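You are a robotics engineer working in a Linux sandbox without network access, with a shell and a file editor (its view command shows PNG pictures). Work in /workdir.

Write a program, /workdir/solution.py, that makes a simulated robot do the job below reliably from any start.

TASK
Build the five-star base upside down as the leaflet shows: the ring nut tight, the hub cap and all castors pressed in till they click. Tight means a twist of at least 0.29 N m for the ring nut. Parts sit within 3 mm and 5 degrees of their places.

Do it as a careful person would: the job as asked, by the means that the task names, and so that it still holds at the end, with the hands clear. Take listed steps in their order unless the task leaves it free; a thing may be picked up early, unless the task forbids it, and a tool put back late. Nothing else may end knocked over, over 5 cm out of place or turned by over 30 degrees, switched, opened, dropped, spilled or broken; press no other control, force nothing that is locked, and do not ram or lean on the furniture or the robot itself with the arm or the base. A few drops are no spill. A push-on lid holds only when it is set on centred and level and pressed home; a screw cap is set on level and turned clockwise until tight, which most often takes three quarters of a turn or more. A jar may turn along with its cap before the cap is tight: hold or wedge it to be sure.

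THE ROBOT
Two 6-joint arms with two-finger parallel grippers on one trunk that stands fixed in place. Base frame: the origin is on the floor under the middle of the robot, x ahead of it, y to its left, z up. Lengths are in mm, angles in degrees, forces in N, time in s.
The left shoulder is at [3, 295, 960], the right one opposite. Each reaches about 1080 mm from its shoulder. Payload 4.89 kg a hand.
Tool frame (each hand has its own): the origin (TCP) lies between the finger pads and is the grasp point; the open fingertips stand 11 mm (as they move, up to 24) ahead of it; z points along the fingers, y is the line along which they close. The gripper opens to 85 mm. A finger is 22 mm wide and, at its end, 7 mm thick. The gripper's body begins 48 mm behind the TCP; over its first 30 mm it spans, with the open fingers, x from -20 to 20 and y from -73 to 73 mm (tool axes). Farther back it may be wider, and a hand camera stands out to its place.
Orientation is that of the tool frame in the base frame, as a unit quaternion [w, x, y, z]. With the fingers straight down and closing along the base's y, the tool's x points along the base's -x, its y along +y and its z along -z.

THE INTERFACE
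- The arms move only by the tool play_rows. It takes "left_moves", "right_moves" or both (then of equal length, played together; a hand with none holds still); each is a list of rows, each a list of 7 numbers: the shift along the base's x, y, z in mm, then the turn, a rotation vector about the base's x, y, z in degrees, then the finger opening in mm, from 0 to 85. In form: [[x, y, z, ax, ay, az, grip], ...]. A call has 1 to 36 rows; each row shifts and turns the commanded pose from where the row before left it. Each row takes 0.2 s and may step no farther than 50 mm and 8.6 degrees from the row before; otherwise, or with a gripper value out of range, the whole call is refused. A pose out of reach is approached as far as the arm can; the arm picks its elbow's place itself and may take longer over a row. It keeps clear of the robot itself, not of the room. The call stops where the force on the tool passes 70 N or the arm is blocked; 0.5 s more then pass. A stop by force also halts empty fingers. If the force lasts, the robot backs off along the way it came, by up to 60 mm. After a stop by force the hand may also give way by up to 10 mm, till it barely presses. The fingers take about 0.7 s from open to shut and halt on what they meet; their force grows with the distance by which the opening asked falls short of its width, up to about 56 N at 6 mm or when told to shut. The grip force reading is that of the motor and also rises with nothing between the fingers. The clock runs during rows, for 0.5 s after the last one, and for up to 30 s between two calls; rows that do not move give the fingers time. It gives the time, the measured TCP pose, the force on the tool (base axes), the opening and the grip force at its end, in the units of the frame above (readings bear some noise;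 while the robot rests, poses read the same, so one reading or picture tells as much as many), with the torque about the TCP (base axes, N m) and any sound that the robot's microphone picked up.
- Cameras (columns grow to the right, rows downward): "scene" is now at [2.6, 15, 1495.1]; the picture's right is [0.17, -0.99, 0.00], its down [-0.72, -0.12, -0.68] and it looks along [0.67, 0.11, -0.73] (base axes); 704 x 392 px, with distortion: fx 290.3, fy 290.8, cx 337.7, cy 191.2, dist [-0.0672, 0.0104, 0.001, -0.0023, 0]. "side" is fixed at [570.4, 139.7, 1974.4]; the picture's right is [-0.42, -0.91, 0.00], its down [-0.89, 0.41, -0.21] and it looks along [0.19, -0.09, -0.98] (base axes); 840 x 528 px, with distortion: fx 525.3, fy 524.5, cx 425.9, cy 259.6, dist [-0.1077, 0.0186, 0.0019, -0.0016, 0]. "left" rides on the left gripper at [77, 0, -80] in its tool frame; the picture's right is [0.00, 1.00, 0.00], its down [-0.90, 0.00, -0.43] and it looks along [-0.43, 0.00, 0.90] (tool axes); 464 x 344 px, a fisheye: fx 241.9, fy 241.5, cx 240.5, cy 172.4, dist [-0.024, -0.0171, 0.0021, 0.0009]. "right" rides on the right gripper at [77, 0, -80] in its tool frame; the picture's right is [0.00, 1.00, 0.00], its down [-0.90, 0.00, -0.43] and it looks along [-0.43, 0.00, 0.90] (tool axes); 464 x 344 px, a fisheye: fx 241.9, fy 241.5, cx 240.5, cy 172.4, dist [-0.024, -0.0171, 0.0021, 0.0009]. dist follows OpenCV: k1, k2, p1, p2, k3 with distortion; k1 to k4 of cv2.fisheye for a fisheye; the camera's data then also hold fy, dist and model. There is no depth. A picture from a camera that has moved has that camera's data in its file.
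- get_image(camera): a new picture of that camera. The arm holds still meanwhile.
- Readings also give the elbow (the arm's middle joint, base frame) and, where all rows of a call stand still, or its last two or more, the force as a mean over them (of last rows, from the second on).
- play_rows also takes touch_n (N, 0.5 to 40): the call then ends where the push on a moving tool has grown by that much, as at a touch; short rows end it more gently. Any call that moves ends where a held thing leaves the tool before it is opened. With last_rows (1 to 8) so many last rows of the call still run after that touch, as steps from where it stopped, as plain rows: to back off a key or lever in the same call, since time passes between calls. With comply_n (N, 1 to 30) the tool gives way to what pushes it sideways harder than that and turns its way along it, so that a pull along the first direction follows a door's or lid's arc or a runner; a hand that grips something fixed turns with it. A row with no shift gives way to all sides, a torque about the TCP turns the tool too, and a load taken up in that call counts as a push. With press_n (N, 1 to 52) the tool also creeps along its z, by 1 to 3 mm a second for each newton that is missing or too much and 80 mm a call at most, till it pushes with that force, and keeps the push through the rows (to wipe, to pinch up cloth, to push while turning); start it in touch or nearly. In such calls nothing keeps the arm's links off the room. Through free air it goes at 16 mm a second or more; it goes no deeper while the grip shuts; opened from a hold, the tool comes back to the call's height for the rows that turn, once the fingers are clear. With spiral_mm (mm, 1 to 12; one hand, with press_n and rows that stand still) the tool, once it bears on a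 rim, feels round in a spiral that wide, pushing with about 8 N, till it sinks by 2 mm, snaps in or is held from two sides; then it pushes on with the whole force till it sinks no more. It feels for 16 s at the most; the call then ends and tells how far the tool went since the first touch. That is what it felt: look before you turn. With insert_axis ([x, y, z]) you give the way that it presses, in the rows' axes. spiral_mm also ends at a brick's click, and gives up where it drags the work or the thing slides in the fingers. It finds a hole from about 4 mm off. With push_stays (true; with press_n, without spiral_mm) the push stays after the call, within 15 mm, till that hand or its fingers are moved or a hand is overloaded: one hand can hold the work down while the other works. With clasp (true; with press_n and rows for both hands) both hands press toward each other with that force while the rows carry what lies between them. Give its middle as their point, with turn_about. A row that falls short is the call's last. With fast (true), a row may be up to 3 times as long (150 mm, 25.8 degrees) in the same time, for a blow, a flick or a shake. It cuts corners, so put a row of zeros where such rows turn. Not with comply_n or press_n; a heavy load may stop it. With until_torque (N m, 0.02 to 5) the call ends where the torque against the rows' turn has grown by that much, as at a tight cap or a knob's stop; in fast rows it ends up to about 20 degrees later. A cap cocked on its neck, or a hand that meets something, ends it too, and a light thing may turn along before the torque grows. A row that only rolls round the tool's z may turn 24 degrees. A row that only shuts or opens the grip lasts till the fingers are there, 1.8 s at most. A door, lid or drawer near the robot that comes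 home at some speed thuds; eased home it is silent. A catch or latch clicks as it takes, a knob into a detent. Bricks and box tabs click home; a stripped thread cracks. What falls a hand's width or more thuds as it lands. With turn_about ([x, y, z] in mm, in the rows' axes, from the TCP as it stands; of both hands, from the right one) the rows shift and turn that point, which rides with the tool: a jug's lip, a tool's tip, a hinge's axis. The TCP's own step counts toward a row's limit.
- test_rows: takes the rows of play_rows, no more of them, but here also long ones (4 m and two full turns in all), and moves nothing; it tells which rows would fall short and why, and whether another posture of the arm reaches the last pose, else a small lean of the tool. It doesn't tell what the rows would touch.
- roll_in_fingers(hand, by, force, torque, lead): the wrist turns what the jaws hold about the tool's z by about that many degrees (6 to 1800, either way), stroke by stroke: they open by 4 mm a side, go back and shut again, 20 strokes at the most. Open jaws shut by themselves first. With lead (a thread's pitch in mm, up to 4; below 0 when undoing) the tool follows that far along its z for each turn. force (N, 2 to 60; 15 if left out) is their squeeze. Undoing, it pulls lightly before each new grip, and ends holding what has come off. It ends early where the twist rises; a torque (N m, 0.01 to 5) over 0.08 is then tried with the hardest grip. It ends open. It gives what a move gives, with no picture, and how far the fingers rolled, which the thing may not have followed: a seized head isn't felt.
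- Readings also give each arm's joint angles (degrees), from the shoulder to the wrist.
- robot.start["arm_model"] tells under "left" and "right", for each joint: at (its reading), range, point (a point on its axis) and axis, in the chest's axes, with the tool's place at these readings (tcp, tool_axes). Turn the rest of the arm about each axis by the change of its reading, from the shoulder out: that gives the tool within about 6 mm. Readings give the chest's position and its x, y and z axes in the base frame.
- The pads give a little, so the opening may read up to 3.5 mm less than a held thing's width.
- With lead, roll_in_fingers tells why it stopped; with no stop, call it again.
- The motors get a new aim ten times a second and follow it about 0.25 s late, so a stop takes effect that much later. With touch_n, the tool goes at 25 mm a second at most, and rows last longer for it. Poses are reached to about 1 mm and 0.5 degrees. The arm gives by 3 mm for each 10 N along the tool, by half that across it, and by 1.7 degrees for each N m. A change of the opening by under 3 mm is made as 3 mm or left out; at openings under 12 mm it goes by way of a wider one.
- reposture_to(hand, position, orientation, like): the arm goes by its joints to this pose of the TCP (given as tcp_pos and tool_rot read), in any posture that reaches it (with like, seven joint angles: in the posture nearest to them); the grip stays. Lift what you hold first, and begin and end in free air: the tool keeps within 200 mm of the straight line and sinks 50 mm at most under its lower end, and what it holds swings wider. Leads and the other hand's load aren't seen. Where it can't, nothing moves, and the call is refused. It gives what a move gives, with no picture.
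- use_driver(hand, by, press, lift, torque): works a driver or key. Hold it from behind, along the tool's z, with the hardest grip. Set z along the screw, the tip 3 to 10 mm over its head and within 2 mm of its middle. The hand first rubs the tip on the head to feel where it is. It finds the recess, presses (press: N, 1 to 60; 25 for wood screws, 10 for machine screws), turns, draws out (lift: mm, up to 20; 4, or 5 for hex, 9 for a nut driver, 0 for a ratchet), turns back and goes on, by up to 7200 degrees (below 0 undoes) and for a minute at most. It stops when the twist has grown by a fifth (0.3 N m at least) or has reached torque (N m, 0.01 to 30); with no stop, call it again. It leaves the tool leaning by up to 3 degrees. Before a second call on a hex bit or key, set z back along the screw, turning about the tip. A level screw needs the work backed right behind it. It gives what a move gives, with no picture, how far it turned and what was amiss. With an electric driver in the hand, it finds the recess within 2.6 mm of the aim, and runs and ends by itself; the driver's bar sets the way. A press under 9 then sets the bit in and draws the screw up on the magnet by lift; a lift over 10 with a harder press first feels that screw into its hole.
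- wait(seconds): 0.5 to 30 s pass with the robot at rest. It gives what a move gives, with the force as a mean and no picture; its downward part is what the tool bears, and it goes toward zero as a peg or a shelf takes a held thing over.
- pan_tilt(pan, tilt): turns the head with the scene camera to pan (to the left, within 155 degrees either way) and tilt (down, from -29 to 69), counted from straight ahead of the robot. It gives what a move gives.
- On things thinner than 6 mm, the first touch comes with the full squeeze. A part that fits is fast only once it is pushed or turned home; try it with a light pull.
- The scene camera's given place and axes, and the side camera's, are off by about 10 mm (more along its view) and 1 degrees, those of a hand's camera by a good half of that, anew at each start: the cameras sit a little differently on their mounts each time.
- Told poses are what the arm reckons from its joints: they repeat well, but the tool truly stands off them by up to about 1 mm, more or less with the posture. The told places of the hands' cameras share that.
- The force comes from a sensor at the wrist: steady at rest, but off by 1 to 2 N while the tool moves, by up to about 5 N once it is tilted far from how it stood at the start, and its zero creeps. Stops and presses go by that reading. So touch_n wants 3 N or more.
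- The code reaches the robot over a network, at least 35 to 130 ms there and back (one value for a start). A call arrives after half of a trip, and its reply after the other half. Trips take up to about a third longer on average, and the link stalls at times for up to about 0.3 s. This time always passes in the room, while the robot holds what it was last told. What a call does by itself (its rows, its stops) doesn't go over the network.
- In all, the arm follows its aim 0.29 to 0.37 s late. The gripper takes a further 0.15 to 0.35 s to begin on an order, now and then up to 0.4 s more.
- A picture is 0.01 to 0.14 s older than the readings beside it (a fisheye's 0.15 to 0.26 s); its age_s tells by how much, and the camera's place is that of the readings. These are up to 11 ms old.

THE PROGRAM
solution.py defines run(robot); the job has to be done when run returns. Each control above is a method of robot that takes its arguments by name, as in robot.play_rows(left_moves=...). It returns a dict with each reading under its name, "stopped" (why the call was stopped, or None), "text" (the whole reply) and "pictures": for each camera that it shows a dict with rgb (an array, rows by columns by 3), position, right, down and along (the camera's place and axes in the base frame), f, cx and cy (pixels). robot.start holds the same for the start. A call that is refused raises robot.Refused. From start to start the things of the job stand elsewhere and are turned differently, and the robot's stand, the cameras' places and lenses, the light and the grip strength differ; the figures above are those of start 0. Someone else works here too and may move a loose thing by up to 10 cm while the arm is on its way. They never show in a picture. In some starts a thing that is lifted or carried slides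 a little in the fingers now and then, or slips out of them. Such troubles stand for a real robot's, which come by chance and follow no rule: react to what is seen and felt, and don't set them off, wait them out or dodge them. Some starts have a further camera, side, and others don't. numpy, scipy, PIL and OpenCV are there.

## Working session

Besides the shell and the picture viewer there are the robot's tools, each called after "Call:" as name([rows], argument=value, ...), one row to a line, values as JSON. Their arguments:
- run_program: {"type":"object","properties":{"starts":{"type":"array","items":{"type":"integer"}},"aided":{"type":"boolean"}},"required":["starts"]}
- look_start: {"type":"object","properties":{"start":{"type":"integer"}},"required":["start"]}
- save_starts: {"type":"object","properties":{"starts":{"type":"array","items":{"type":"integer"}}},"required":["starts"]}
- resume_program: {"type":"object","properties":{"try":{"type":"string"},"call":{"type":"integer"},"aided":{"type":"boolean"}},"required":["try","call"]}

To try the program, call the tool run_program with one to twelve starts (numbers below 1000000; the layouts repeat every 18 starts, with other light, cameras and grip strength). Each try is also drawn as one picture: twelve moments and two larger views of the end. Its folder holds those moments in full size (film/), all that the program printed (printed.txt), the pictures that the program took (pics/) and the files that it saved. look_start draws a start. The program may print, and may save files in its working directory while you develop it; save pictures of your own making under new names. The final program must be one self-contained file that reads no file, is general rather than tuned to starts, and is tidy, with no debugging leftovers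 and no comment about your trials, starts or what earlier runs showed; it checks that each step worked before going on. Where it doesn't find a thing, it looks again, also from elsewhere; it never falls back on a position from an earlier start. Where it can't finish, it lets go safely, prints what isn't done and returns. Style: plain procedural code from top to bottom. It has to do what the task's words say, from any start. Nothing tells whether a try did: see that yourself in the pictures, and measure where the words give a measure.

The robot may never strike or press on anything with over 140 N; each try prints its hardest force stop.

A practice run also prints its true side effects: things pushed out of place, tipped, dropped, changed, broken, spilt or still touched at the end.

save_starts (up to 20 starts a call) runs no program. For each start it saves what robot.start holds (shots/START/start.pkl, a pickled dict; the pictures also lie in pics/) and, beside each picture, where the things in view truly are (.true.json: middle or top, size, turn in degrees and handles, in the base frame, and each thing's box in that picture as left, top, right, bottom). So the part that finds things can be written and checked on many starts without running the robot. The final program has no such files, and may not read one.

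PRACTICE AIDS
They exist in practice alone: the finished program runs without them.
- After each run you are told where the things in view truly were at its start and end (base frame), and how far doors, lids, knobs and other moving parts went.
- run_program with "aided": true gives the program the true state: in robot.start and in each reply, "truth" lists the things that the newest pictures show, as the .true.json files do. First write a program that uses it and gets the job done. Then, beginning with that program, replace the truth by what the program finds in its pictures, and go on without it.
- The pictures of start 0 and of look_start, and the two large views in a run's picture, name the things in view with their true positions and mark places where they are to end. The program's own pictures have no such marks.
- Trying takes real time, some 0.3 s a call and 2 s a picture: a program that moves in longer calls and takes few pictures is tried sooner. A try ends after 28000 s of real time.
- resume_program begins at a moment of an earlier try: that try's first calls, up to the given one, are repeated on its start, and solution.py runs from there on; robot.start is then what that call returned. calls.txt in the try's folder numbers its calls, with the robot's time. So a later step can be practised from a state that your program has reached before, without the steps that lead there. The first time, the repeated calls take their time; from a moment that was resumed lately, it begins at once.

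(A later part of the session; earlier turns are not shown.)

```bash
cd /workdir && cat src/e_moving.py src/f_keeping.py
```

```text
# ------------------------------------------------------------------------------------ moving

ROBOT = Record(link=None, clicks=0)
ARMS = {hand: Record(pose=None, width=85, opening=85, load=None, hold=None) for hand in HANDS}
PARKS = {"left": frame((560, 640, 1000), DOWN), "right": frame((560, -560, 1000), DOWN)}
STILL = [np.zeros(6)]


def note(reply):
    """Keeps the readings of a reply, and moves what a hand holds along with it."""
    for hand, arm in ARMS.items():
        w, *axis = reply[hand + "_tool_rot"]
        angle = 2 * np.degrees(np.arctan2(length(np.array(axis)), w))
        arm.pose = frame(reply[hand + "_tcp_pos"], turn(unit(np.array(axis)), angle))
        arm.width, arm.force = reply[hand + "_gripper_width"], np.array(reply[hand + "_ft_force"])
        arm.twist = reply[hand + "_moment"][2]
        if arm.load:
            arm.load.pose = arm.pose @ arm.hold
    heard = [line for line in reply.get("text", "").splitlines() if line.startswith("heard")]
    ROBOT.clicks += any("snap" in line or "click" in line for line in heard)


def rows(hand, start, end, stride, angle=8):
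    """Equal rows from one pose to another, with the hand's opening."""
    step = np.r_[end[:3, 3] - start[:3, 3], turn_vector(end[:3, :3] @ start[:3, :3].T)]
    count = int(np.ceil(max(length(step[:3]) / stride, length(step[3:]) / angle) - 0.002))
    return [[*map(float, step / max(count, 1)), float(ARMS[hand].opening)]] * count


def still(hand, count):
    return [[0, 0, 0, 0, 0, 0, float(ARMS[hand].opening)]] * count


def play(hand, moves, **options):
    """Plays rows with one hand; gives why they were stopped, if they were."""
    arm, stopped = ARMS[hand], None
    while moves and not stopped:
        reply = ROBOT.link.play_rows(**{hand + "_moves": moves[:36]}, **options)
        note(reply)
        trace_reply(hand, moves[:36], options, reply)  #DBG
        moves, stopped = moves[36:], reply["stopped"]
    if arm.load and (arm.width < 8 or "left the tool" in (stopped or "")):
        kind, arm.load = arm.load.kind, None
        raise RuntimeError(f"the {kind} slipped out of the fingers")
    return stopped


def set_fingers(hand, opening):
    ARMS[hand].opening = opening
    play(hand, still(hand, 1))


def bulk(hand, opening):
    """Points on the hand and on its load in the tool frame, now and at another opening."""
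    arm = ARMS[hand]
    points = hand_points(round(opening or arm.width), round(arm.width))
    return np.r_[points, apply(arm.hold, skin(arm.load))] if arm.load else points


def lift(hand, height):
    pose = ARMS[hand].pose
    play(hand, rows(hand, pose, shifted(pose, height * Z), 15))


def route(hand, goal, opening):
    """Tool poses from above the hand's pose to above the goal, clear of all that is known."""
    start = ARMS[hand].pose
    shift, bend = (goal - start)[:3, 3], turn_vector(swing(start[:3, 2], goal[:3, 2]))
    roll, last = roll_of(hand, start), roll_of(hand, goal)
    count = int(max(length(shift) / 65, (abs(last - roll) + length(bend)) / 15)) + 1
    way = np.array([tool_at(hand, start[:3, 3] + share * shift, turn(bend, share) @ start[:3, 2],
                            roll + share * (last - roll))
                    for share in np.linspace(0, 1, 2 * count + 1)])
    heights = height_maps(surroundings(ARMS[hand].load), (18, 45))
    joints = wrist(hand, way[:, :3, 3], way[:, :3, 2]).joints
    level = way[:, 2, 3] + np.maximum(sunk(heights[18], carried(way, bulk(hand, opening))) + 18,
                                      np.maximum(sunk(heights[45], joints - 70 * Z), 0))
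    level = np.max([level, np.r_[level[1:], 0], np.r_[0, level[:-1]]], axis=0)
    way[:, 2, 3] = np.minimum(np.maximum.accumulate(level), np.maximum.accumulate(level[::-1])[::-1])
    return [within_reach(hand, pose) for pose in way[::2]]


def within_reach(hand, pose):
    """The pose, drawn towards the shoulder as far as it is beyond the arm's reach."""
    excess = max(wrist(hand, pose[:3, 3], pose[:3, 2]).stretch - 811, 0)
    return shifted(pose, 1.05 * excess * unit((SHOULDERS[hand] - pose[:3, 3]) * (1, 1, 0)))


def travel(hand, goal, opening=None):
    """Takes the hand up, over what is in its way and down to the goal, the other hand parked."""
    arm, other = ARMS[hand], HANDS[hand == "left"]
    if goal is not PARKS[hand] and length((ARMS[other].pose - PARKS[other])[:3, 3]) > 30:
        travel(other, PARKS[other])
    goal = within_reach(hand, goal)
    way = route(hand, goal, opening)
    moves = rows(hand, arm.pose, way[0], 20 if arm.load else 40) + still(hand, 1)
    arm.opening = opening or arm.opening
    for start, end in zip(way, way[1:]):
        moves += rows(hand, start, end, 80, 20)
    moves += still(hand, 1) + rows(hand, way[-1], goal, 30) + still(hand, 1)
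    if play(hand, moves, fast=True) or length((arm.pose - goal)[:3, 3]) > 12:
        raise RuntimeError(f"the {hand} hand was held up on its way")
    if abs(arm.width - arm.opening) > 2 and not arm.load:
        set_fingers(hand, arm.opening)


def feel_down(hand, goal, beyond=0, stride=5):
    """Lowers the hand to the goal and so far beyond, or till it touches; gives the height left."""
    arm = ARMS[hand]
    above = shifted(goal, (arm.pose - goal)[2, 3] * Z)
    play(hand, rows(hand, arm.pose, above, 5, 2)
         + rows(hand, above, shifted(goal, -beyond * Z), stride), touch_n=5)
    return (arm.pose - goal)[2, 3]


def look(hand):
    arm = ARMS[hand]
    view = new_view(hand, ROBOT.link.get_image(camera=hand)["pictures"][hand], arm.pose, arm.width)
    trace_view(view)  #DBG
    return view


def look_at(hand, point, like, distance):
    """A view of the point, in a list that is empty if the hand can't take one."""
    pose = viewpoint(hand, point, like, distance)
    if pose is None:
        return []
    travel(hand, pose, None if ARMS[hand].load else 85)
    return [look(hand)]
# ---------------------------------------------------------------------- keeping track of things

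LOOKOUTS = {"left": [(745, 330), (935, 330), (935, 650), (745, 650)],
            "right": [(745, -330), (935, -330), (925, -50), (745, -50)]}


def survey(tour):
    """Views of the whole table by the empty hands, from other places on each tour."""
    views, (ahead, aside, yaw) = [], ((0, 0, 0), (-20, 150, 30), (-110, -60, -45))[tour % 3]
    for hand in HANDS:
        side = np.sign(SHOULDERS[hand][1])
        for x, y in LOOKOUTS[hand] if not ARMS[hand].load else []:
            views += look_at(hand, np.array([x + ahead, y + side * aside, TOP]),
                             turn(Z, side * yaw) @ DOWN, 330)
    return views


def calibrate(hand, hub):
    """Looks at the hub from four sides, to learn where it is and how the camera sits."""
    spot, views = middle(hub), []
    outward = heading(spot - SHOULDERS[hand])
    for yaw, lean in ((0, 30), (-75, 20), (0, 10), (75, 20)):
        views += look_at(hand, spot, turn(Z, outward + yaw) @ turn(Y, -lean) @ DOWN, 210)
    MOUNT[hand], slack = np.eye(4), (10, 10, 0.1, 0.2, 0.2, 5)
    fit([hub], views, [], slack, reaches=(14, 10, 6, 4), calibrate=hand)
    rivals = [resting("hub", 0, yaw, middle(hub)) for yaw in range(0, 72, 6)]
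    hub.pose = max(rivals, key=lambda rival: fit([rival], views, [], FLAT, reaches=(4, 2))).pose
    score = fit([hub], views, [], slack, reaches=(4, 3, 2, 2), calibrate=hand)
    trace("calibrated", hand, len(views), round(score, 2), say(hub), MOUNT[hand][:3, 3], turn_vector(MOUNT[hand][:3, :3]))  #DBG
    return len(views) > 2 and score > 0.55


def get_bearings():
    """Learns the table, the boards and the cameras; gives the views that it took, or none."""
    for tour in range(3):
        views = survey(tour)
        learn_wood(views)
        find_furniture(views)
        spots = [guess.spot for guess in guesses("hub", views, [], (780, 140), (370, 800))]
        spots = [spot for spot in spots if ground(spot) == TOP] or spots
        SCENE.parts = [resting("hub", 0, 0, spot) for spot in spots[:1]]
        if SCENE.parts and all(calibrate(hand, SCENE.parts[0]) for hand in HANDS[::-1]):
            find_furniture(views)
            return views
        MOUNT.update({hand: np.eye(4) for hand in HANDS})
    return []


def in_hand(item):
    return any(item is arm.load for arm in ARMS.values())


def on_table(*without):
    return [p for p in SCENE.parts if not in_hand(p) and not any(p is item for item in without)]


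def base():
    """The hub, then all that is fitted to it."""
    return parts("hub", True) + [p for p in SCENE.parts if p.fitted and p.kind != "hub"]


def follow_base(views, others):
    """Follows small shifts of the base; tells whether it is seen where it should be."""
    fitted, before = base(), [item.pose for item in base()]
    score = fit(fitted, views, others, FLAT, reaches=(8, 4, 2))
    trace("base", round(score, 2), change(before[0], fitted[0].pose))  #DBG
    if score < 0.4:
        for item, pose in zip(fitted, before):
            item.pose = pose
    return score >= 0.4


def find_base(views):
    """Finds the base after it was moved, by its legs or, without any, by its hub."""
    fitted = base()
    marks, loose = parts("leg", True) or fitted, on_table(*fitted)
    views, best = best_views(views, fitted[0], 4), (0.35, fitted)
    for seen, known in product(search(marks[0].kind, views, loose, len(marks),
                                      middle(fitted[0]), 420), marks):
        rival = [thing(p.kind, seen.pose @ inverse(known.pose) @ p.pose) for p in fitted]
        if length(middle(rival[0]) - middle(fitted[0])) < 160:
            score = fit(rival, views[:2], loose + rival, FLAT, reaches=(4, 2))
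            best = max(best, (score, rival), key=first)
    for item, found in zip(fitted, best[1]):
        item.pose = found.pose
    trace("base sought", round(best[0], 2), say(fitted[0]))  #DBG


def sits_right(item, goal):
    """Whether a part lies well within the tolerance of a goal pose."""
    if item.kind == "leg":
        return length(corners(item) - apply(goal, item.shape.corners)).max() < 4.5
    point = STEM * (item.kind == "castor")
    return (length(apply(item.pose, point) - apply(goal, point)) < 2.5
            and angle_between(item.pose[:3, 2], goal[:3, 2]) < 6)


def take_stock(kind, views=()):
    """Checks the parts that are known and looks for the others, till none of a kind is missing."""
    for tour in range(3):
        views = [*views, *survey(tour)] if tour or not views else views
        if base() and not follow_base(best_views(views, base()[0], 3), on_table()):
            find_base(views)
        for item in on_table(*base()) if not tour else []:
            merit, seen = recognise([item], views, on_table(item), 10)
            item.pose = seen.pose
            if merit < 0.3:
                SCENE.parts = [p for p in SCENE.parts if p is not item]
        for name, count in COUNTS.items():
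            if len(parts(name)) < count:
                SCENE.parts += search(name, views, on_table(), count - len(parts(name)))
        trace("stock", tour, {name: len(parts(name)) for name in COUNTS})  #DBG
        if all(len(parts(name)) == COUNTS[name] for name in COUNTS if kind in (name, None)):
            return


def inspect(hand, item, like):
    """Looks closely at a loose part from two sides, and round about if it isn't there."""
    spot, others = middle(item), on_table(item)
    aside = turn(Z, -50 * np.sign(roll_of(hand, frame(spot, like)) + 0.1)) @ like
    views = look_at(hand, spot, aside, 175) + look_at(hand, spot, like, 165)
    merit, seen = recognise([item], views, others, 16) if views else (0, item)
    trace("inspect", round(merit, 2), say(seen), change(item.pose, seen.pose))  #DBG
    if merit < 0.35:
        views = look_at(hand, spot, aside, 300) + look_at(hand, spot, like, 300)
        found = search(item.kind, views, others, 1, spot, 150 + item.shape.radius) if views else []
        if not found:
            raise RuntimeError(f"the {item.kind} isn't where it was")
        seen = found[0]
        trace("found again", say(seen))  #DBG
    item.pose = seen.pose
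    return merit >= 0.35
```

```bash
cd /workdir && cat src/g_building.py src/z_debug.py dev/build.py dev/off.py
```

```text
# ---------------------------------------------------------------------------------- building

# How deep each part goes into its place, and how far the hand stands back to see that place.
FITS = {"leg": (14.6, 0), "plate": (43.5, 75), "nut": (19.3, 45), "cap": (10.5, 35),
        "bush": (20, 10), "castor": (22.1, 0)}
DOWNWARD = [0, 0, -1]


def pick(choice):
    """Takes hold of a part as chosen."""
    hand, arm, grip = choice.hand, ARMS[choice.hand], choice.grip
    tool = choice.pose @ grip.pose
    points = apply(tool, hand_points(grip.opening, grip.opening))
    travel(hand, shifted(tool, (sunk(height_maps(surroundings(), (9,))[9], points) + 6) * Z),
           grip.opening)
    if feel_down(hand, tool) > 3:
        raise RuntimeError(f"the fingers met something above the {choice.item.kind}")
    arm.wide = grip.opening
    set_fingers(hand, 0)
    if not -6 < arm.width - grip.width < 4:
        set_fingers(hand, arm.wide)
        raise RuntimeError(f"the {choice.item.kind} wasn't between the fingers")
    arm.load, arm.hold = choice.item, inverse(arm.pose) @ choice.pose


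def release(hand):
    ARMS[hand].load = None
    set_fingers(hand, ARMS[hand].wide)


def lay_down(hand, target):
    """Sets the hand's load down on the table."""
    tool = target @ inverse(ARMS[hand].hold)
    travel(hand, shifted(tool, 16 * Z))
    feel_down(hand, tool, 6, 4)
    release(hand)


def lay_aside(hand):
    """Sets the hand's load down wherever there is room for it."""
    arm = ARMS[hand]
    poses = free_poses(arm.load).reshape(-1, 4, 4)
    costs = hand_costs(hand, poses @ inverse(arm.hold), hand_points(arm.wide, round(arm.width)) - 3 * Z,
                       height_maps(surroundings(arm.load)))
    if np.isfinite(costs).any():
        lay_down(hand, poses[np.argmin(costs)])
    else:
        feel_down(hand, shifted(arm.pose, (TOP - arm.pose[2, 3]) * Z))
        release(hand)


def check_hold(hand, view):
    """Sees how the load lies in the fingers; it may have slid along them or tipped."""
    arm, axes = ARMS[hand], ARMS[hand].pose[:3, :3]
    item, others = arm.load, on_table()
    best = thing(item.kind, item.pose)
    score = fit([best], [view], others, (1.5, 0.4, 0.7, 0.7, 1.5, 0.7), axes)
    trace("hold", round(score, 2), change(arm.hold, inverse(arm.pose) @ best.pose))  #DBG
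    item.pose, arm.hold = best.pose, inverse(arm.pose) @ best.pose
    return score > 0.3


def push_home(hand, kind, tool):
    """Lowers the load into its place and presses it if it has to click; tells whether it is home."""
    clicks, short = ROBOT.clicks, {"bush": 8, "castor": 6}.get(kind, 3)
    left = feel_down(hand, tool, 3, 3)
    if left > FITS[kind][0] - 5:
        play(hand, still(hand, 3), press_n=10, spiral_mm=4, insert_axis=DOWNWARD)
        left = (ARMS[hand].pose - tool)[2, 3]
    if short < left < FITS[kind][0] - 3:
        play(hand, still(hand, 6), press_n=15, insert_axis=DOWNWARD)
        left = (ARMS[hand].pose - tool)[2, 3]
    trace("left", round(left, 1), (ARMS[hand].pose - tool)[:2, 3])  #DBG
    if kind not in ("cap", "castor") or left > short:
        return left <= short
    for force in (25, 40, 52, 52):
        if ROBOT.clicks == clicks:
            play(hand, still(hand, 5), press_n=force, insert_axis=DOWNWARD)
    return ROBOT.clicks > clicks


def install(hand, target):
    """Puts the hand's load into its place on the base and lets go of it there."""
    arm, item = ARMS[hand], ARMS[hand].load
    depth, back = FITS[item.kind]
    carrier = min(places(item.kind),
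                  key=lambda place: length((place.carrier.pose @ place.seat - target)[:3, 3])).carrier
    seat = inverse(carrier.pose) @ target
    for _ in range(4):
        tool = carrier.pose @ seat @ inverse(arm.hold)
        travel(hand, shifted(tool, (depth + 20) * Z - back * unit(tool[:3, 0] * (1, 1, 0))))
        view = look(hand)
        if not check_hold(hand, view):
            raise RuntimeError(f"the {item.kind} has turned in the fingers")
        if not follow_base([view], SCENE.parts):
            raise RuntimeError("the base isn't where it was")
        before = carrier.pose  #DBG
        stack = [p for p in base() if length((p.pose - carrier.pose)[:2, 3]) < 5]
        score = (  #DBG
        fit(stack, [view], SCENE.parts, np.divide(FLAT, 3), reaches=(3, 2))
        ); trace("carrier", round(score, 2), change(before, carrier.pose))  #DBG
        tool = carrier.pose @ seat @ inverse(arm.hold)
        travel(hand, shifted(tool, (depth + 5) * Z))
        if push_home(hand, item.kind, tool):
            release(hand)
            return confirm(hand, item, carrier, seat)
        lift(hand, depth + 20)
    raise RuntimeError(f"the {item.kind} didn't go into its place")


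def confirm(hand, item, carrier, seat):
    """Looks whether a part that was let go sits in its place, and keeps where that is."""
    item.pose, like = carrier.pose @ seat, ARMS[hand].pose[:3, :3]
    views = look_at(hand, middle(item), like, 165)
    follow_base(views, on_table())
    goal = item.pose = carrier.pose @ seat
    score = fit([item], views, on_table(), (2, 2, 1, 1, 1, 2))
    trace("confirm", round(score, 2), change(goal, item.pose))  #DBG
    if item.kind not in ("cap", "castor") and not (score > 0.35 and sits_right(item, goal)):
        raise RuntimeError(f"the {item.kind} doesn't sit right")
    item.pose, item.fitted = goal, True
    fit([item], views, on_table(), np.divide(FLAT, 3), reaches=(3, 2))


def goals_for(kind):
    if kind == "hub":
        return building_site() @ np.array([frame(rotation=spoke) for spoke in STAR])
    return np.concatenate([goal_poses(kind, place) for place in places(kind)])


def advance(kind):
    """Takes the handiest loose part of a kind to its place, or a step nearer to it."""
    goals = goals_for(kind)
    ways = [(item, plan(item, goals, 2)) for item in parts(kind, False)]
    if not ways:
        raise RuntimeError(f"no loose {kind} is in sight")
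    item, way = min(ways, key=lambda pair: choose(*pair).cost)
    for _ in range(3):
        choice = choose(item, way)
        trace("choice", choice.hand, round(choice.cost, 1), choice.direct, say(item))  #DBG
        if not np.isfinite(choice.cost):
            raise RuntimeError(f"there is no way to take the {kind} to its place")
        if inspect(choice.hand, item, (choice.pose @ choice.grip.pose)[:3, :3]):
            break
    choice = choose(item, way)
    if not np.isfinite(choice.cost):
        raise RuntimeError(f"the {kind} can't be taken as it lies")
    trace("pick", choice.hand, round(choice.cost, 1), choice.direct, [g is choice.grip for g in GRIPS[kind]].index(True))  #DBG
    pick(choice)
    if choice.direct and kind != "hub":
        install(choice.hand, choice.target)
    else:
        lay_down(choice.hand, choice.target)
    if choice.direct and kind == "hub":
        inspect(choice.hand, item, ARMS[choice.hand].pose[:3, :3])
        item.fitted = length((item.pose - choice.target)[:3, 3]) < 12


def turn_nut(hand, degrees, step, **options):
    """Rolls the hand clockwise about its own axis; gives why it stopped, if it did."""
    row = [*map(float, step * ARMS[hand].pose[:3, 2]), float(ARMS[hand].opening)]
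    return play(hand, [[0, 0, 0, *row]] * int(degrees / abs(step)), **options)


def tighten():
    """Screws the ring nut down stroke by stroke; gives the twist that it bears in the end."""
    nut = parts("nut")[0]
    place = np.array([*nut.pose[:2, 3], TOP + 50.5 + fingertip(55)])
    hand = min(HANDS, key=lambda side: wrist(side, place, -Z).stretch)
    arm, turned_by, twist = ARMS[hand], 0, 0
    start = tool_at(hand, place, -Z, 156)
    travel(hand, shifted(start, 30 * Z), 70)
    arm.wide = 70
    if feel_down(hand, start) > 3:
        raise RuntimeError("the fingers met something above the nut")
    for _ in range(8):
        slack = arm.twist
        set_fingers(hand, 0)
        if abs(arm.width - 55) > 4:
            raise RuntimeError("the nut wasn't between the fingers")
        roll = roll_of(hand, arm.pose)
        snug = turn_nut(hand, 312, 24 if turned_by < 600 else 8.6, press_n=8, until_torque=0.18)
        turned_by += roll - roll_of(hand, arm.pose)
        trace("stroke", round(turned_by), snug)  #DBG
        while snug and roll_of(hand, arm.pose) > -165 and twist < 0.42 and turned_by < 1500:
            turn_nut(hand, 3, 1, press_n=20)
            play(hand, still(hand, 3), press_n=20)
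            twist, turned_by = abs(arm.twist - slack), turned_by + 3
        release(hand)
        if twist >= 0.42:
            break
        turn_nut(hand, 156 - roll_of(hand, arm.pose), -24)
        play(hand, rows(hand, arm.pose, start, 10))
    nut.pose = shifted(nut.pose, -6.4 * Z)
    return twist


def recover(kind):
    """Frees the hands after a mishap and looks the table over."""
    for hand, arm in ARMS.items():
        if not arm.load and arm.opening == 0:
            release(hand)
        if arm.pose[2, 3] < TOP + 150:
            lift(hand, 50)
    take_stock(kind)
    for hand, arm in ARMS.items():
        if arm.load:
            lay_aside(hand)


def persist(kind, done, step):
    """Repeats a step till its work is done, recovering from mishaps; tells whether it is."""
    mishaps, troubled = 0, False
    for _ in range(8 + 4 * COUNTS[kind]):
        if done() or mishaps > 3 + COUNTS[kind]:
            break
        try:
            if troubled:
                recover(kind)
            troubled = False
            if not done():
                step()
        except (RuntimeError, ROBOT.link.Refused) as mishap:
            print(f"Mishap: {mishap}.")
            trace("MISHAP", mishap)  #DBG
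            mishaps, troubled = mishaps + 1, True
    return done()


def build():
    """Does the steps of the leaflet in their order; gives the first that isn't done."""
    views = get_bearings()
    if not views:
        return "finding the hub"
    take_stock(None, views)
    twists = [0]
    for kind in ("hub", "leg", "plate", "nut", "cap", "bush", "castor"):
        if not persist(kind, lambda: len(parts(kind, True)) == COUNTS[kind], lambda: advance(kind)):
            return f"fitting the {kind}"
        if kind == "nut" and not persist(kind, lambda: twists[-1] > 0.35, lambda: twists.append(tighten())):
            return "tightening the nut"
    return None


def run(robot):
    ROBOT.link = robot
    cv2.setNumThreads(1)
    note(robot.start)
    undone = build()
    for hand, arm in ARMS.items():
        if arm.load:
            lay_aside(hand)
        travel(hand, PARKS[hand], 85)
    print(f"Not done: {undone} and the steps after it." if undone else "The base is built.")
import pickle, time, traceback
np.set_printoptions(suppress=True, precision=1, linewidth=200)
DEBUG = Record(log=None, views=[], t=0)
def trace(*words):
    if DEBUG.log is None: DEBUG.log = open("log.txt", "w")
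    print("%6.1f" % DEBUG.t, *words, file=DEBUG.log, flush=True)
def say(it): return '%s %s z%s yaw %.1f' % (it.kind, middle(it).round(1), np.array2string(it.pose[:3, 2], precision=2), heading(it.pose[:3, 0]))
def change(a, b): return 'moved %s %s' % ((b - a)[:3, 3], turn_vector(b[:3, :3] @ a[:3, :3].T))
def trace_reply(hand, moves, options, reply):
    DEBUG.t = reply["t"]; arm = ARMS[hand]
    extra = [l for l in reply["text"].split("\n") if not l.startswith(("left_", "right_", "chest", "head", "t:", "stopped", "left joints", "right joints", "truth"))]
    trace("   .", hand[0], len(moves), *["%s=%s" % (k[:6], v) for k, v in options.items() if k not in ("insert_axis", "fast")], arm.pose[:3, 3], "lean %.0f roll %.0f" % (angle_between(arm.pose[:3, 2], -Z), roll_of(hand, arm.pose)),
          "F", arm.force, "Mz", arm.twist, "w", arm.width, (reply["stopped"] or "").split("): ")[-1][:40], " | ".join(extra)[:150])
def trace_view(view):
    record = dict(vars(view), maps=None, rgb=cv2.imencode(".png", view.rgb)[1], gripper=(view.gripper.pose, ARMS[view.hand].width), mount=dict(MOUNT), wood=dict(WOOD),
                  parts=[(p.kind, p.pose, p.fitted, in_hand(p)) for p in SCENE.parts], boards=[(b.kind, b.pose) for b in SCENE.boards])
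    with open("views.pkl", "ab") as f: pickle.dump(record, f)
    DEBUG.views.append(0); trace("   view", len(DEBUG.views) - 1, view.hand)
plain_run = run
def run(robot):
    try: plain_run(robot)
    except Exception:
        trace(traceback.format_exc()); print(traceback.format_exc()[-600:])
    for p in SCENE.parts: trace("end", p.fitted, say(p))
    print("t", DEBUG.t)
import glob,sys,re
final='final' in sys.argv
out=[]
for f in sorted(glob.glob('/workdir/src/*.py')):
    if final and 'z_debug' in f: continue
    s=open(f).read()
    if final: s=''.join(l for l in s.splitlines(True) if not l.rstrip().endswith('#DBG'))
    out.append(s.strip('\n'))
open(sys.argv[-1] if sys.argv[-1].endswith('.py') and len(sys.argv)>1 else '/workdir/solution.py','w').write('\n\n\n'.join(out)+'\n')
import os; os.environ["OMP_NUM_THREADS"]=os.environ["OPENBLAS_NUM_THREADS"]="1"
import glob,pickle,sys,time,cv2; cv2.setNumThreads(1)
for f in sorted(glob.glob('/workdir/src/[a-y]_*.py')): exec(compile(open(f).read(),f,'exec'))
sys.path.insert(0,'/workdir/dev')
from show import mont
from scipy.spatial.transform import Rotation as Rot
np.set_printoptions(suppress=True,linewidth=200,precision=2)
def qR(q): return Rot.from_quat([q[1],q[2],q[3],q[0]]).as_matrix()
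def load(run):
    out=[]
    for name,h,r in pickle.load(open(glob.glob(f'/workdir/runs/{run}/shots.pkl')[0],'rb')):
        v=new_view(h,r['pictures'][h],frame(r[h+'_tcp_pos'],qR(r[h+'_tool_rot'])),r[h+'_gripper_width']); v.name=name; v.truth=r.get('truth',[]); out.append(v)
    return out
def overlay(v,items,others=(),zoom=3,crop=None,found=False,gam=0.75):
    im=cv2.resize((255*(v.rgb/255.)**gam).astype(np.uint8),None,fx=zoom,fy=zoom,interpolation=cv2.INTER_CUBIC)
    for it in items:
        l=outline(v,it,list(others) or items)
        if not len(l.points): continue
        for p,w in zip(project(v,apply(it.pose,l.points)),l.weight):
            cv2.circle(im,tuple(int(x) for x in np.round((p+0.5)*zoom-0.5)),1,(255,0,0) if w==1 else (0,255,0),-1)
    if crop:
        c=(project(v,middle(items[0]))*zoom).astype(int); im=cv2.getRectSubPix(im,(crop,crop),(float(c[0]),float(c[1])))
    return im
def mountvec(h): return np.r_[MOUNT[h][:3,3],turn_vector(MOUNT[h][:3,:3])]
def say(it): return '%s %s z%s yaw %.1f'%(it.kind,middle(it).round(1),it.pose[:3,2].round(2),heading(it.pose[:3,0]))
def truehub(V): 
    t=[t for v in V for t in v.truth if 'hub' in t['name']][0]; return thing('hub',frame([*t['centre'][:2],740],turn(Z,t['yaw']+90)))
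def usecal(s):
    c=pickle.load(open('/workdir/tmp/cal.pkl','rb'))[s]; MOUNT.update(c[0]); WOOD.update(c[1])

import json
def truths(s):
    T={}
    for f in glob.glob(f'/workdir/shots/{s}/pics/*.true.json'):
        d=json.load(open(f))
        for t in (d if isinstance(d,list) else d['things']): T[(t['name'],tuple(t['centre']))]=t
    return list(T.values())
def boxcentre(it):
    c=apply(it.pose,it.shape.corners); return (c.min(0)+c.max(0))/2

def views_of(run):
    out=[]
    with open(f'/workdir/runs/{run}/views.pkl','rb') as f:
        while True:
            try: r=pickle.load(f)
            except EOFError: break
            v=Record(**r); v.rgb=cv2.imdecode(r['rgb'],cv2.IMREAD_COLOR); v.gripper=thing('hand',r['gripper'][0],hand_shape(round(r['gripper'][1]))); out.append(v)
    return out
def restore(v):
    MOUNT.update(v.mount); WOOD.update(v.wood); SCENE.boards=[thing(k,p) for k,p in v.boards]; SCENE.parts=[]
    for k,p,f,h in v.parts:
        it=thing(k,p); it.fitted=f; it.held=h; SCENE.parts.append(it)
def showv(run,idx,cols=3,zoom=1.3,over=True):
    V=views_of(run); ims=[]
    for i in idx:
        restore(V[i]); ims.append(overlay(V[i],SCENE.parts if over and WOOD else [],zoom=zoom))
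    mont(ims,cols,labels=idx); return V
```

View /workdir/start0/pics/000_side.png

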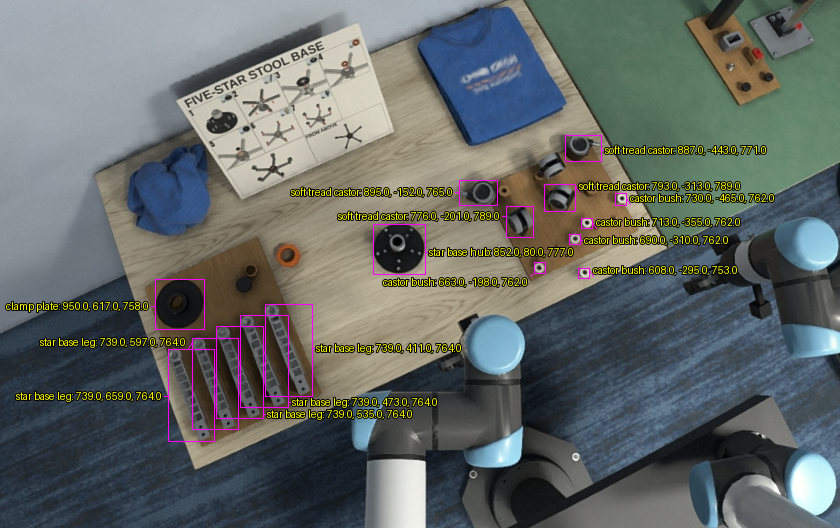

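```bash
cd /workdir && ls . tmp dev runs && cat tmp/t3.py tmp/t10.py tmp/t22.py dev/mock.py dev/show.py
```

```text
.:
dev
pics
runs
shots
solution.py
src
start0
tmp

dev:
base0.py
build.py
cam0.py
dims.py
e1.py
e2.py
e3.py
e4.py
e5.py
e6.py
head.py
last_experiment.py
lg.sh
mock.py
off.py
show.py

runs:
002_start1
003_start0
004_start0
005_start0
006_start0
007_start0
007_start1
007_start10
007_start11
007_start2
007_start3
007_start4
007_start5
007_start6
007_start7
007_start8
007_start9
008_start0
009_start0
010_start12
010_start13
010_start14
010_start15

tmp:
c1.py
c2.py
c3.py
c4.py
c5.py
c6.py
c7.py
c8.py
cal.pkl
cal005.pkl
ims0.pkl
ims6.pkl
ims8.pkl
l1.py
m0.png
m0.txt
m1.png
m2.png
m3.txt
mock0
mock3
mont.py
o1
o2
p1
p2
parts0.pkl
parts1.pkl
parts10.pkl
parts11.pkl
parts2.pkl
parts3.pkl
parts4.pkl
parts5.pkl
parts6.pkl
parts7.pkl
parts8.pkl
parts9.pkl
prof
s1.py
s2.py
t1.py
t10.py
t11.py
t12.py
t2.py
t20.py
t21.py
t22.py
t23.py
t3.py
t4.py
t5.py
t6.py
t7.py
t8.py
t9.py
tr.py
v.png
exec(open('dev/off.py').read())
for s in map(int,sys.argv[1:]):
    V=load(f'007_start{s}'); usecal(s); V=[v for v in V if v.name=='survey']; T=truths(s); parts=[]; find_furniture(V)
    for kind,n in COUNTS.items():
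        t0=time.time(); f=search(kind,V,parts,n); out=[]
        for it in f:
            c=boxcentre(it); tt=[t for t in T if t['name'].endswith(kind)]
            d=min([length((c-t['centre'])[:2]) for t in tt] or [-1])
            out.append('%.2f(%d,%d°)'%(it.merit,d,angle_between(it.pose[:3,2],Z)))
        print(s,kind,'%.1fs'%(time.time()-t0),*out); parts+=f[:n]
    pickle.dump([(p.kind,p.pose) for p in parts],open(f'tmp/parts{s}.pkl','wb'))
exec(open('dev/off.py').read())
ims=[]
for s in map(int,sys.argv[1:]):
    V=load(f'007_start{s}'); usecal(s); V=[v for v in V if v.name=='survey']; find_furniture(V)
    SCENE.parts=[thing(k,p) for k,p in pickle.load(open(f'tmp/parts{s}.pkl','rb'))]
    for p in SCENE.parts:
        if angle_between(p.pose[:3,2],Z)<6 or (p.kind=='castor' and abs(p.pose[2,1])>.997):
            lean=0 if p.pose[2,2]>.9 else 90*np.sign(p.pose[2,1]); p.pose=resting(p.kind,lean,heading(p.pose[:3,0]),middle(p)).pose
    t0=time.time(); site=building_site(); out=['%d site %s %.0f (%.1fs)'%(s,(site[:2,3]-(SCENE.front,0)),heading(site[:3,0]),time.time()-t0)]
    hub=parts('hub')[0]; c=choose(hub,plan(hub,np.array([site@frame(rotation=r) for r in STAR]),0)); hub.pose=site; hub.fitted=True; out.append('hub %s %.1f'%(c.hand[0],c.cost))
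    for kind in ('leg','plate','nut','cap','bush','castor'):
        if kind=='plate':
            h=height_maps(surroundings(),(1,))[1]; ims.append(np.clip((h[800:100:-1,1800:300:-1].astype(int)-740)*3+40,0,255).astype(np.uint8))
        o=kind+':'; t0=time.time()
        for n in range(14):
            L=parts(kind,False)
            if not L: break
            if not places(kind): o+=" NOPLACE"; break
            goals=np.concatenate([goal_poses(kind,p) for p in places(kind)])
            c=min((choose(p,plan(p,goals,2)) for p in L),key=lambda c:c.cost)
            if not np.isfinite(c.cost): 
                o+=' STUCK%d'%len(L); p=L[0]; w=plan(p,goals,2); h=height_maps(surroundings(p)); g=grip_costs(kind,same_poses(kind,p.pose),h).min(1); w0=plan(p,goals,0)
                print(s,say(p),'y',p.pose[:3,1].round(2),'pick',np.argwhere(np.isfinite(g)).tolist(),'ahead',np.isfinite(w.ahead).sum(),'direct',np.argwhere(np.isfinite(w0.ahead)).tolist(),'rests',len(free_poses(p)),[ (pl.carrier.pose@pl.seat)[:2,3].round() for pl in places(kind)]); break
            T=c.pose@c.grip.pose; T2=c.target@c.grip.pose
            o+=' %s%s%.0f(%d>%d)'%(c.hand[0],'' if c.direct else '*',c.cost,angle_between(T[:3,2],-Z)+.5,angle_between(T2[:3,2],-Z)+.5); c.item.pose=c.target; c.item.fitted=c.direct
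        out.append(o+' [%.0fs]'%(time.time()-t0))
    print('\n   '.join([' '.join(out[:2])+' '+out[2],' '.join(out[3:6]),*out[6:]]),flush=True)
pickle.dump(ims,open('tmp/ims%s.pkl'%sys.argv[1],'wb'))
exec(open('dev/off.py').read())
for run in ('010_start15','010_start13'):
  V=views_of(run)
  for i,v in enumerate(V):
    restore(v); held=[p for p in SCENE.parts if p.held]
    if not held or length(held[0].pose[:2,3]-v.gripper.pose[:2,3])>120 or v.gripper.pose[2,3]>900: continue
    it=held[0]; others=[p for p in SCENE.parts if p is not it]; axes=v.gripper.pose[:3,:3]; out=[]
    for d in (0,2,4,6,8):
        r=thing(it.kind,shifted(it.pose,-d*Z)); sc=fit([r],[v],others,(1.5,0.8,0.7,0.7,1.5,0.7),axes,reaches=(6,4,2.5,2))
        m=axes.T@(middle(r)-middle(it)); out.append('%.2f(%.1f %.1f %.1f|%.1f)'%(sc,*m,(axes.T@turn_vector(r.pose[:3,:3]@it.pose[:3,:3].T))[1]))
    print(i,it.kind,*out)
"""kinematic mock: python3 dev/mock.py START  (runs in tmp/mockSTART)"""
import os,sys
exec(open('/workdir/dev/off.py').read())
S=int(sys.argv[1]); opts=sys.argv[2:]
V=load(f'007_start{S}'); usecal(S); find_furniture([v for v in V if v.name=='survey'])
W=[thing(k,p) for k,p in pickle.load(open(f'/workdir/tmp/parts{S}.pkl','rb'))]
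for p in W:
    if p.kind!='castor':
        ax=p.pose[:3,2]; lean=min((r[0] for r in RESTS[p.kind]),key=lambda a:abs(a-angle_between(ax,Z)))
        p.pose=turned(p.pose,swing(ax,turn(Z,heading(ax))@turn(Y,lean)@Z),middle(p)); p.pose=shifted(p.pose,(ground(middle(p))-corners(p)[:,2].min())*Z)
B=list(SCENE.boards); FRONT=SCENE.front; v0=V[0]
rng=np.random.default_rng(S); TM={h:frame(rng.normal(0,3,3),turn(rng.normal(0,.35,3),1)) for h in HANDS}
uu,vv=np.meshgrid(np.arange(464),np.arange(344)); d=(np.stack([uu,vv],-1).reshape(-1,2)-v0.centre)/v0.focus; b=length(d); a=b.copy()
for _ in range(8): a=b/(1+a**2*np.polyval(v0.bend[::-1],a**2))
RAYS=np.c_[d/(b[:,None]+1e-9)*np.sin(a)[:,None],np.cos(a)]
CAM=frame((77,0,-80),np.array([[0,1,0],[-0.9028,0,-0.4302],[-0.4302,0,0.9028]]).T)
COL=np.array([(190,165,140),(105,75,50),(30,30,30),(95,95,95),(150,150,150),(110,110,110),(170,170,170),(55,55,55),(4,4,4),(215,210,200),(190,70,20),(40,40,40)],float)
class Robot:
    class Refused(Exception): pass
    def __init__(s):
        s.p={'left':frame((559,45,1024),DOWN),'right':frame((490,-418,1028),DOWN)}; s.w={h:85. for h in HANDS}; s.held={h:None for h in HANDS}; s.t=0; s.nut=0; s.M=0; s.picks=0; s.start=s.reply(None,'')
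    def reply(s,stop,text):
        r=dict(t=s.t,stopped=stop,text=text)
        for h in HANDS:
            q=Rot.from_matrix(s.p[h][:3,:3]).as_quat(); r.update({h+'_tcp_pos':s.p[h][:3,3].round(1).tolist(),h+'_tool_rot':np.r_[q[3],q[:3]].round(3).tolist(),h+'_gripper_width':s.w[h],h+'_ft_force':[0,0,0],h+'_moment':[0,0,s.M]})
        return r
    def floor(s,it):
        hub=[p for p in W if p.kind=='hub'][0]; k=it.kind
        seats={'leg':[hub.pose@frame(r@X*PIN,r) for r in STAR],'plate':[hub.pose@frame(29.8*Z)],'nut':[hub.pose@frame((54-6.4*min(s.nut,1090)/1090)*Z)],'cap':[hub.pose@frame(62.8*Z)],
               'bush':[p.pose@frame((SOCKET,0,9.8)) for p in W if p.kind=='leg'],'castor':[p.pose@frame(4.9*Z) for p in W if p.kind=='bush']}.get(k,[])
        pt=apply(it.pose,STEM*(k=='castor'))
        for se in seats:
            e=length((pt-se[:3,3])[:2])
            if e<6: s.err=e; s.seat=se; return pt[2]-se[2,3]
        s.err=None
        return corners(it)[:,2].min()-(TOP+9*any(np.all(abs(apply(inverse(b.pose),middle(it))[:2])<b.shape.corners.max(0)[:2]) for b in B))
    def play_rows(s,left_moves=None,right_moves=None,fast=False,touch_n=None,press_n=None,until_torque=None,**kw):
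        h='left' if left_moves else 'right'; R=np.array(left_moves or right_moves); stop=None; text=''
        assert len(R)<=36 and R.shape[1]==7 and R[:,6].min()>=0 and R[:,6].max()<=85
        for r in R:
            rv=length(r[3:6]); roll=rv>0 and abs(unit(r[3:6])@s.p[h][:3,2])>.9999 and not r[:3].any()
            assert length(r[:3])<=50*(3 if fast else 1) and rv<=(25.8 if fast else 24.001 if roll else 8.601),(r,fast)
        for r in R:
            s.t+=.2; old=s.p[h]; s.p[h]=frame(old[:3,3]+r[:3],turn(r[3:6],1)@old[:3,:3]); T=s.p[h]
            if wrist(h,T[:3,3],T[:3,2]).stretch>820 or abs(roll_of(h,T))>174: print('REACH',s.t,h,T[:3,3],wrist(h,T[:3,3],T[:3,2]).stretch,roll_of(h,T))
            if s.held[h] and r[6]>s.w[h]:
                it=s.held[h][0]; s.held[h]=None; s.M=0; gap=s.floor(it); it.pose=shifted(it.pose,-gap*Z)
                if s.err is not None: it.pose=shifted(it.pose,(s.seat[:3,3]-apply(it.pose,STEM*(it.kind=='castor'))))
                print('%.0f released'%s.t,h,it.kind,'gap %.1f'%gap,'err',s.err and round(s.err,2),'tilt %.1f'%angle_between(it.pose[:3,2],Z),flush=True)
            if not s.held[h]:
                s.w[h]=float(r[6])
                if r[6]==0:
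                    for it in W:
                        if length(middle(it)-T[:3,3])>120: continue
                        g=np.array([(x,0,fingertip(30)-z) for x in np.linspace(-10,10,9) for z in np.linspace(1,30,12)]); f=[]
                        for sg in (1,-1):
                            eye=apply(T,np.array([0,sg*3000.,10])); f.append((3000-cast([it],eye,unit(apply(T,g)-eye))[0]).max())
                        if np.isfinite(f[0]+f[1]) and max(f)<42 and min(f)>0:
                            it.pose=shifted(it.pose,-T[:3,1]*(f[0]-f[1])/2*(it.kind!='nut' or not s.nut)); s.held[h]=(it,inverse(T)@it.pose); s.w[h]=float(f[0]+f[1]); s.picks+=1
            if s.held[h]:
                it,hold=s.held[h]; it.pose=T@hold; gap=s.floor(it)
                if it.kind=='nut' and s.err is not None and gap<1 and r[5]<0 and press_n:
                    s.nut+=-r[5]; s.M=.05+max(0,s.nut-1090)*.02
                    if until_torque and s.M>until_torque+.05: stop='torque'
                if (gap<0 and touch_n) or press_n:
                    s.p[h]=shifted(T,-gap*Z); it.pose=s.p[h]@hold
                    if touch_n and r[2]<0: stop='touch'
                    if press_n and press_n>30: text='heard: snap'
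                elif gap<-4: print('HELD SUNK',s.t,it.kind,gap)
            pts=apply(s.p[h],hand_points(round(s.w[h]),round(s.w[h])))
            if r[:6].any():
                near=[p for p in W+B if not (s.held[h] and p is s.held[h][0]) and length((middle(p)-T[:3,3])[:2])<330]
                for p in near:
                    loc=apply(inverse(p.pose),pts); out=np.maximum.reduceat(loc@p.shape.normals.T-p.shape.offsets,p.shape.firsts,axis=1)
                    if out.min()<-1: print('HIT %.1f'%s.t,h,p.kind,round(out.min(),1))
            if stop: break
        s.t+=.6
        return s.reply(stop,text)
    def get_image(s,camera):
        told=s.p[camera]@CAM; C=told@TM[camera]; rays=RAYS@C[:3,:3].T; eye=C[:3,3]
        far,paint,nor=cast(W+B+[thing('hand',s.p[camera],hand_shape(round(s.w[camera])))],eye,rays)
        rgb=COL[paint]*(.8+.2*nor[:,2:3]); x=eye[0]+rays[:,0]*(TOP-eye[2])/np.minimum(rays[:,2],-1e-3)
        rgb[(paint==TABLE)&((x<FRONT)|(x>1400))]=(120,125,135)
        rgb=cv2.GaussianBlur(rgb.reshape(344,464,3),(0,0),.6)+rng.normal(0,2,(344,464,3)); s.t+=.2
        return dict(pictures={camera:dict(rgb=rgb.clip(0,255).astype(np.uint8),position=told[:3,3],right=told[:3,0],down=told[:3,1],along=told[:3,2],f=v0.focus[0],fy=v0.focus[1],cx=v0.centre[0],cy=v0.centre[1],dist=v0.bend)})
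d=f'/workdir/tmp/mock{S}'; os.system(f'rm -rf {d}; mkdir -p {d}'); os.chdir(d)
G={}; exec(compile(open('/workdir/solution.py').read(),'/workdir/solution.py','exec'),G)
t0=time.time(); G['run'](Robot()); print('real',time.time()-t0)
import sys, pickle, numpy as np, cv2, glob
from PIL import Image
def mont(ims, cols, scale=1.0, out='tmp/v.png', labels=None):
    ims=[cv2.resize(i,None,fx=scale,fy=scale,interpolation=cv2.INTER_CUBIC) if scale!=1 else i.copy() for i in ims]
    H=max(i.shape[0] for i in ims); W=max(i.shape[1] for i in ims)
    o=[]
    for k,i in enumerate(ims):
        if i.ndim==2: i=np.dstack([i]*3)
        c=np.zeros((H,W,3),np.uint8); c[:i.shape[0],:i.shape[1]]=np.clip(i,0,255)
        cv2.putText(c,str(labels[k] if labels else k),(4,16),0,0.55,(255,255,0),1,cv2.LINE_AA)
        o.append(c)
    while len(o)%cols: o.append(np.zeros((H,W,3),np.uint8))
    Image.fromarray(np.vstack([np.hstack(o[i:i+cols]) for i in range(0,len(o),cols)])).save(out)
if __name__=='__main__':
    run=sys.argv[1]; cols=int(sys.argv[2]); sc=float(sys.argv[3])
    fs=sorted(glob.glob(f'runs/{run}*/pics/*.png'))
    fs=[f for f in fs if not f.split('/')[-1].startswith('000')]
    if len(sys.argv)>4:
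        idx=[int(a) for a in sys.argv[4:]]
        fs=[f for f in fs if int(f.split('/')[-1].split('_')[0]) in idx]
    mont([np.array(Image.open(f).convert('RGB')) for f in fs],cols,sc,labels=[f.split('/')[-1][:-4] for f in fs])
```

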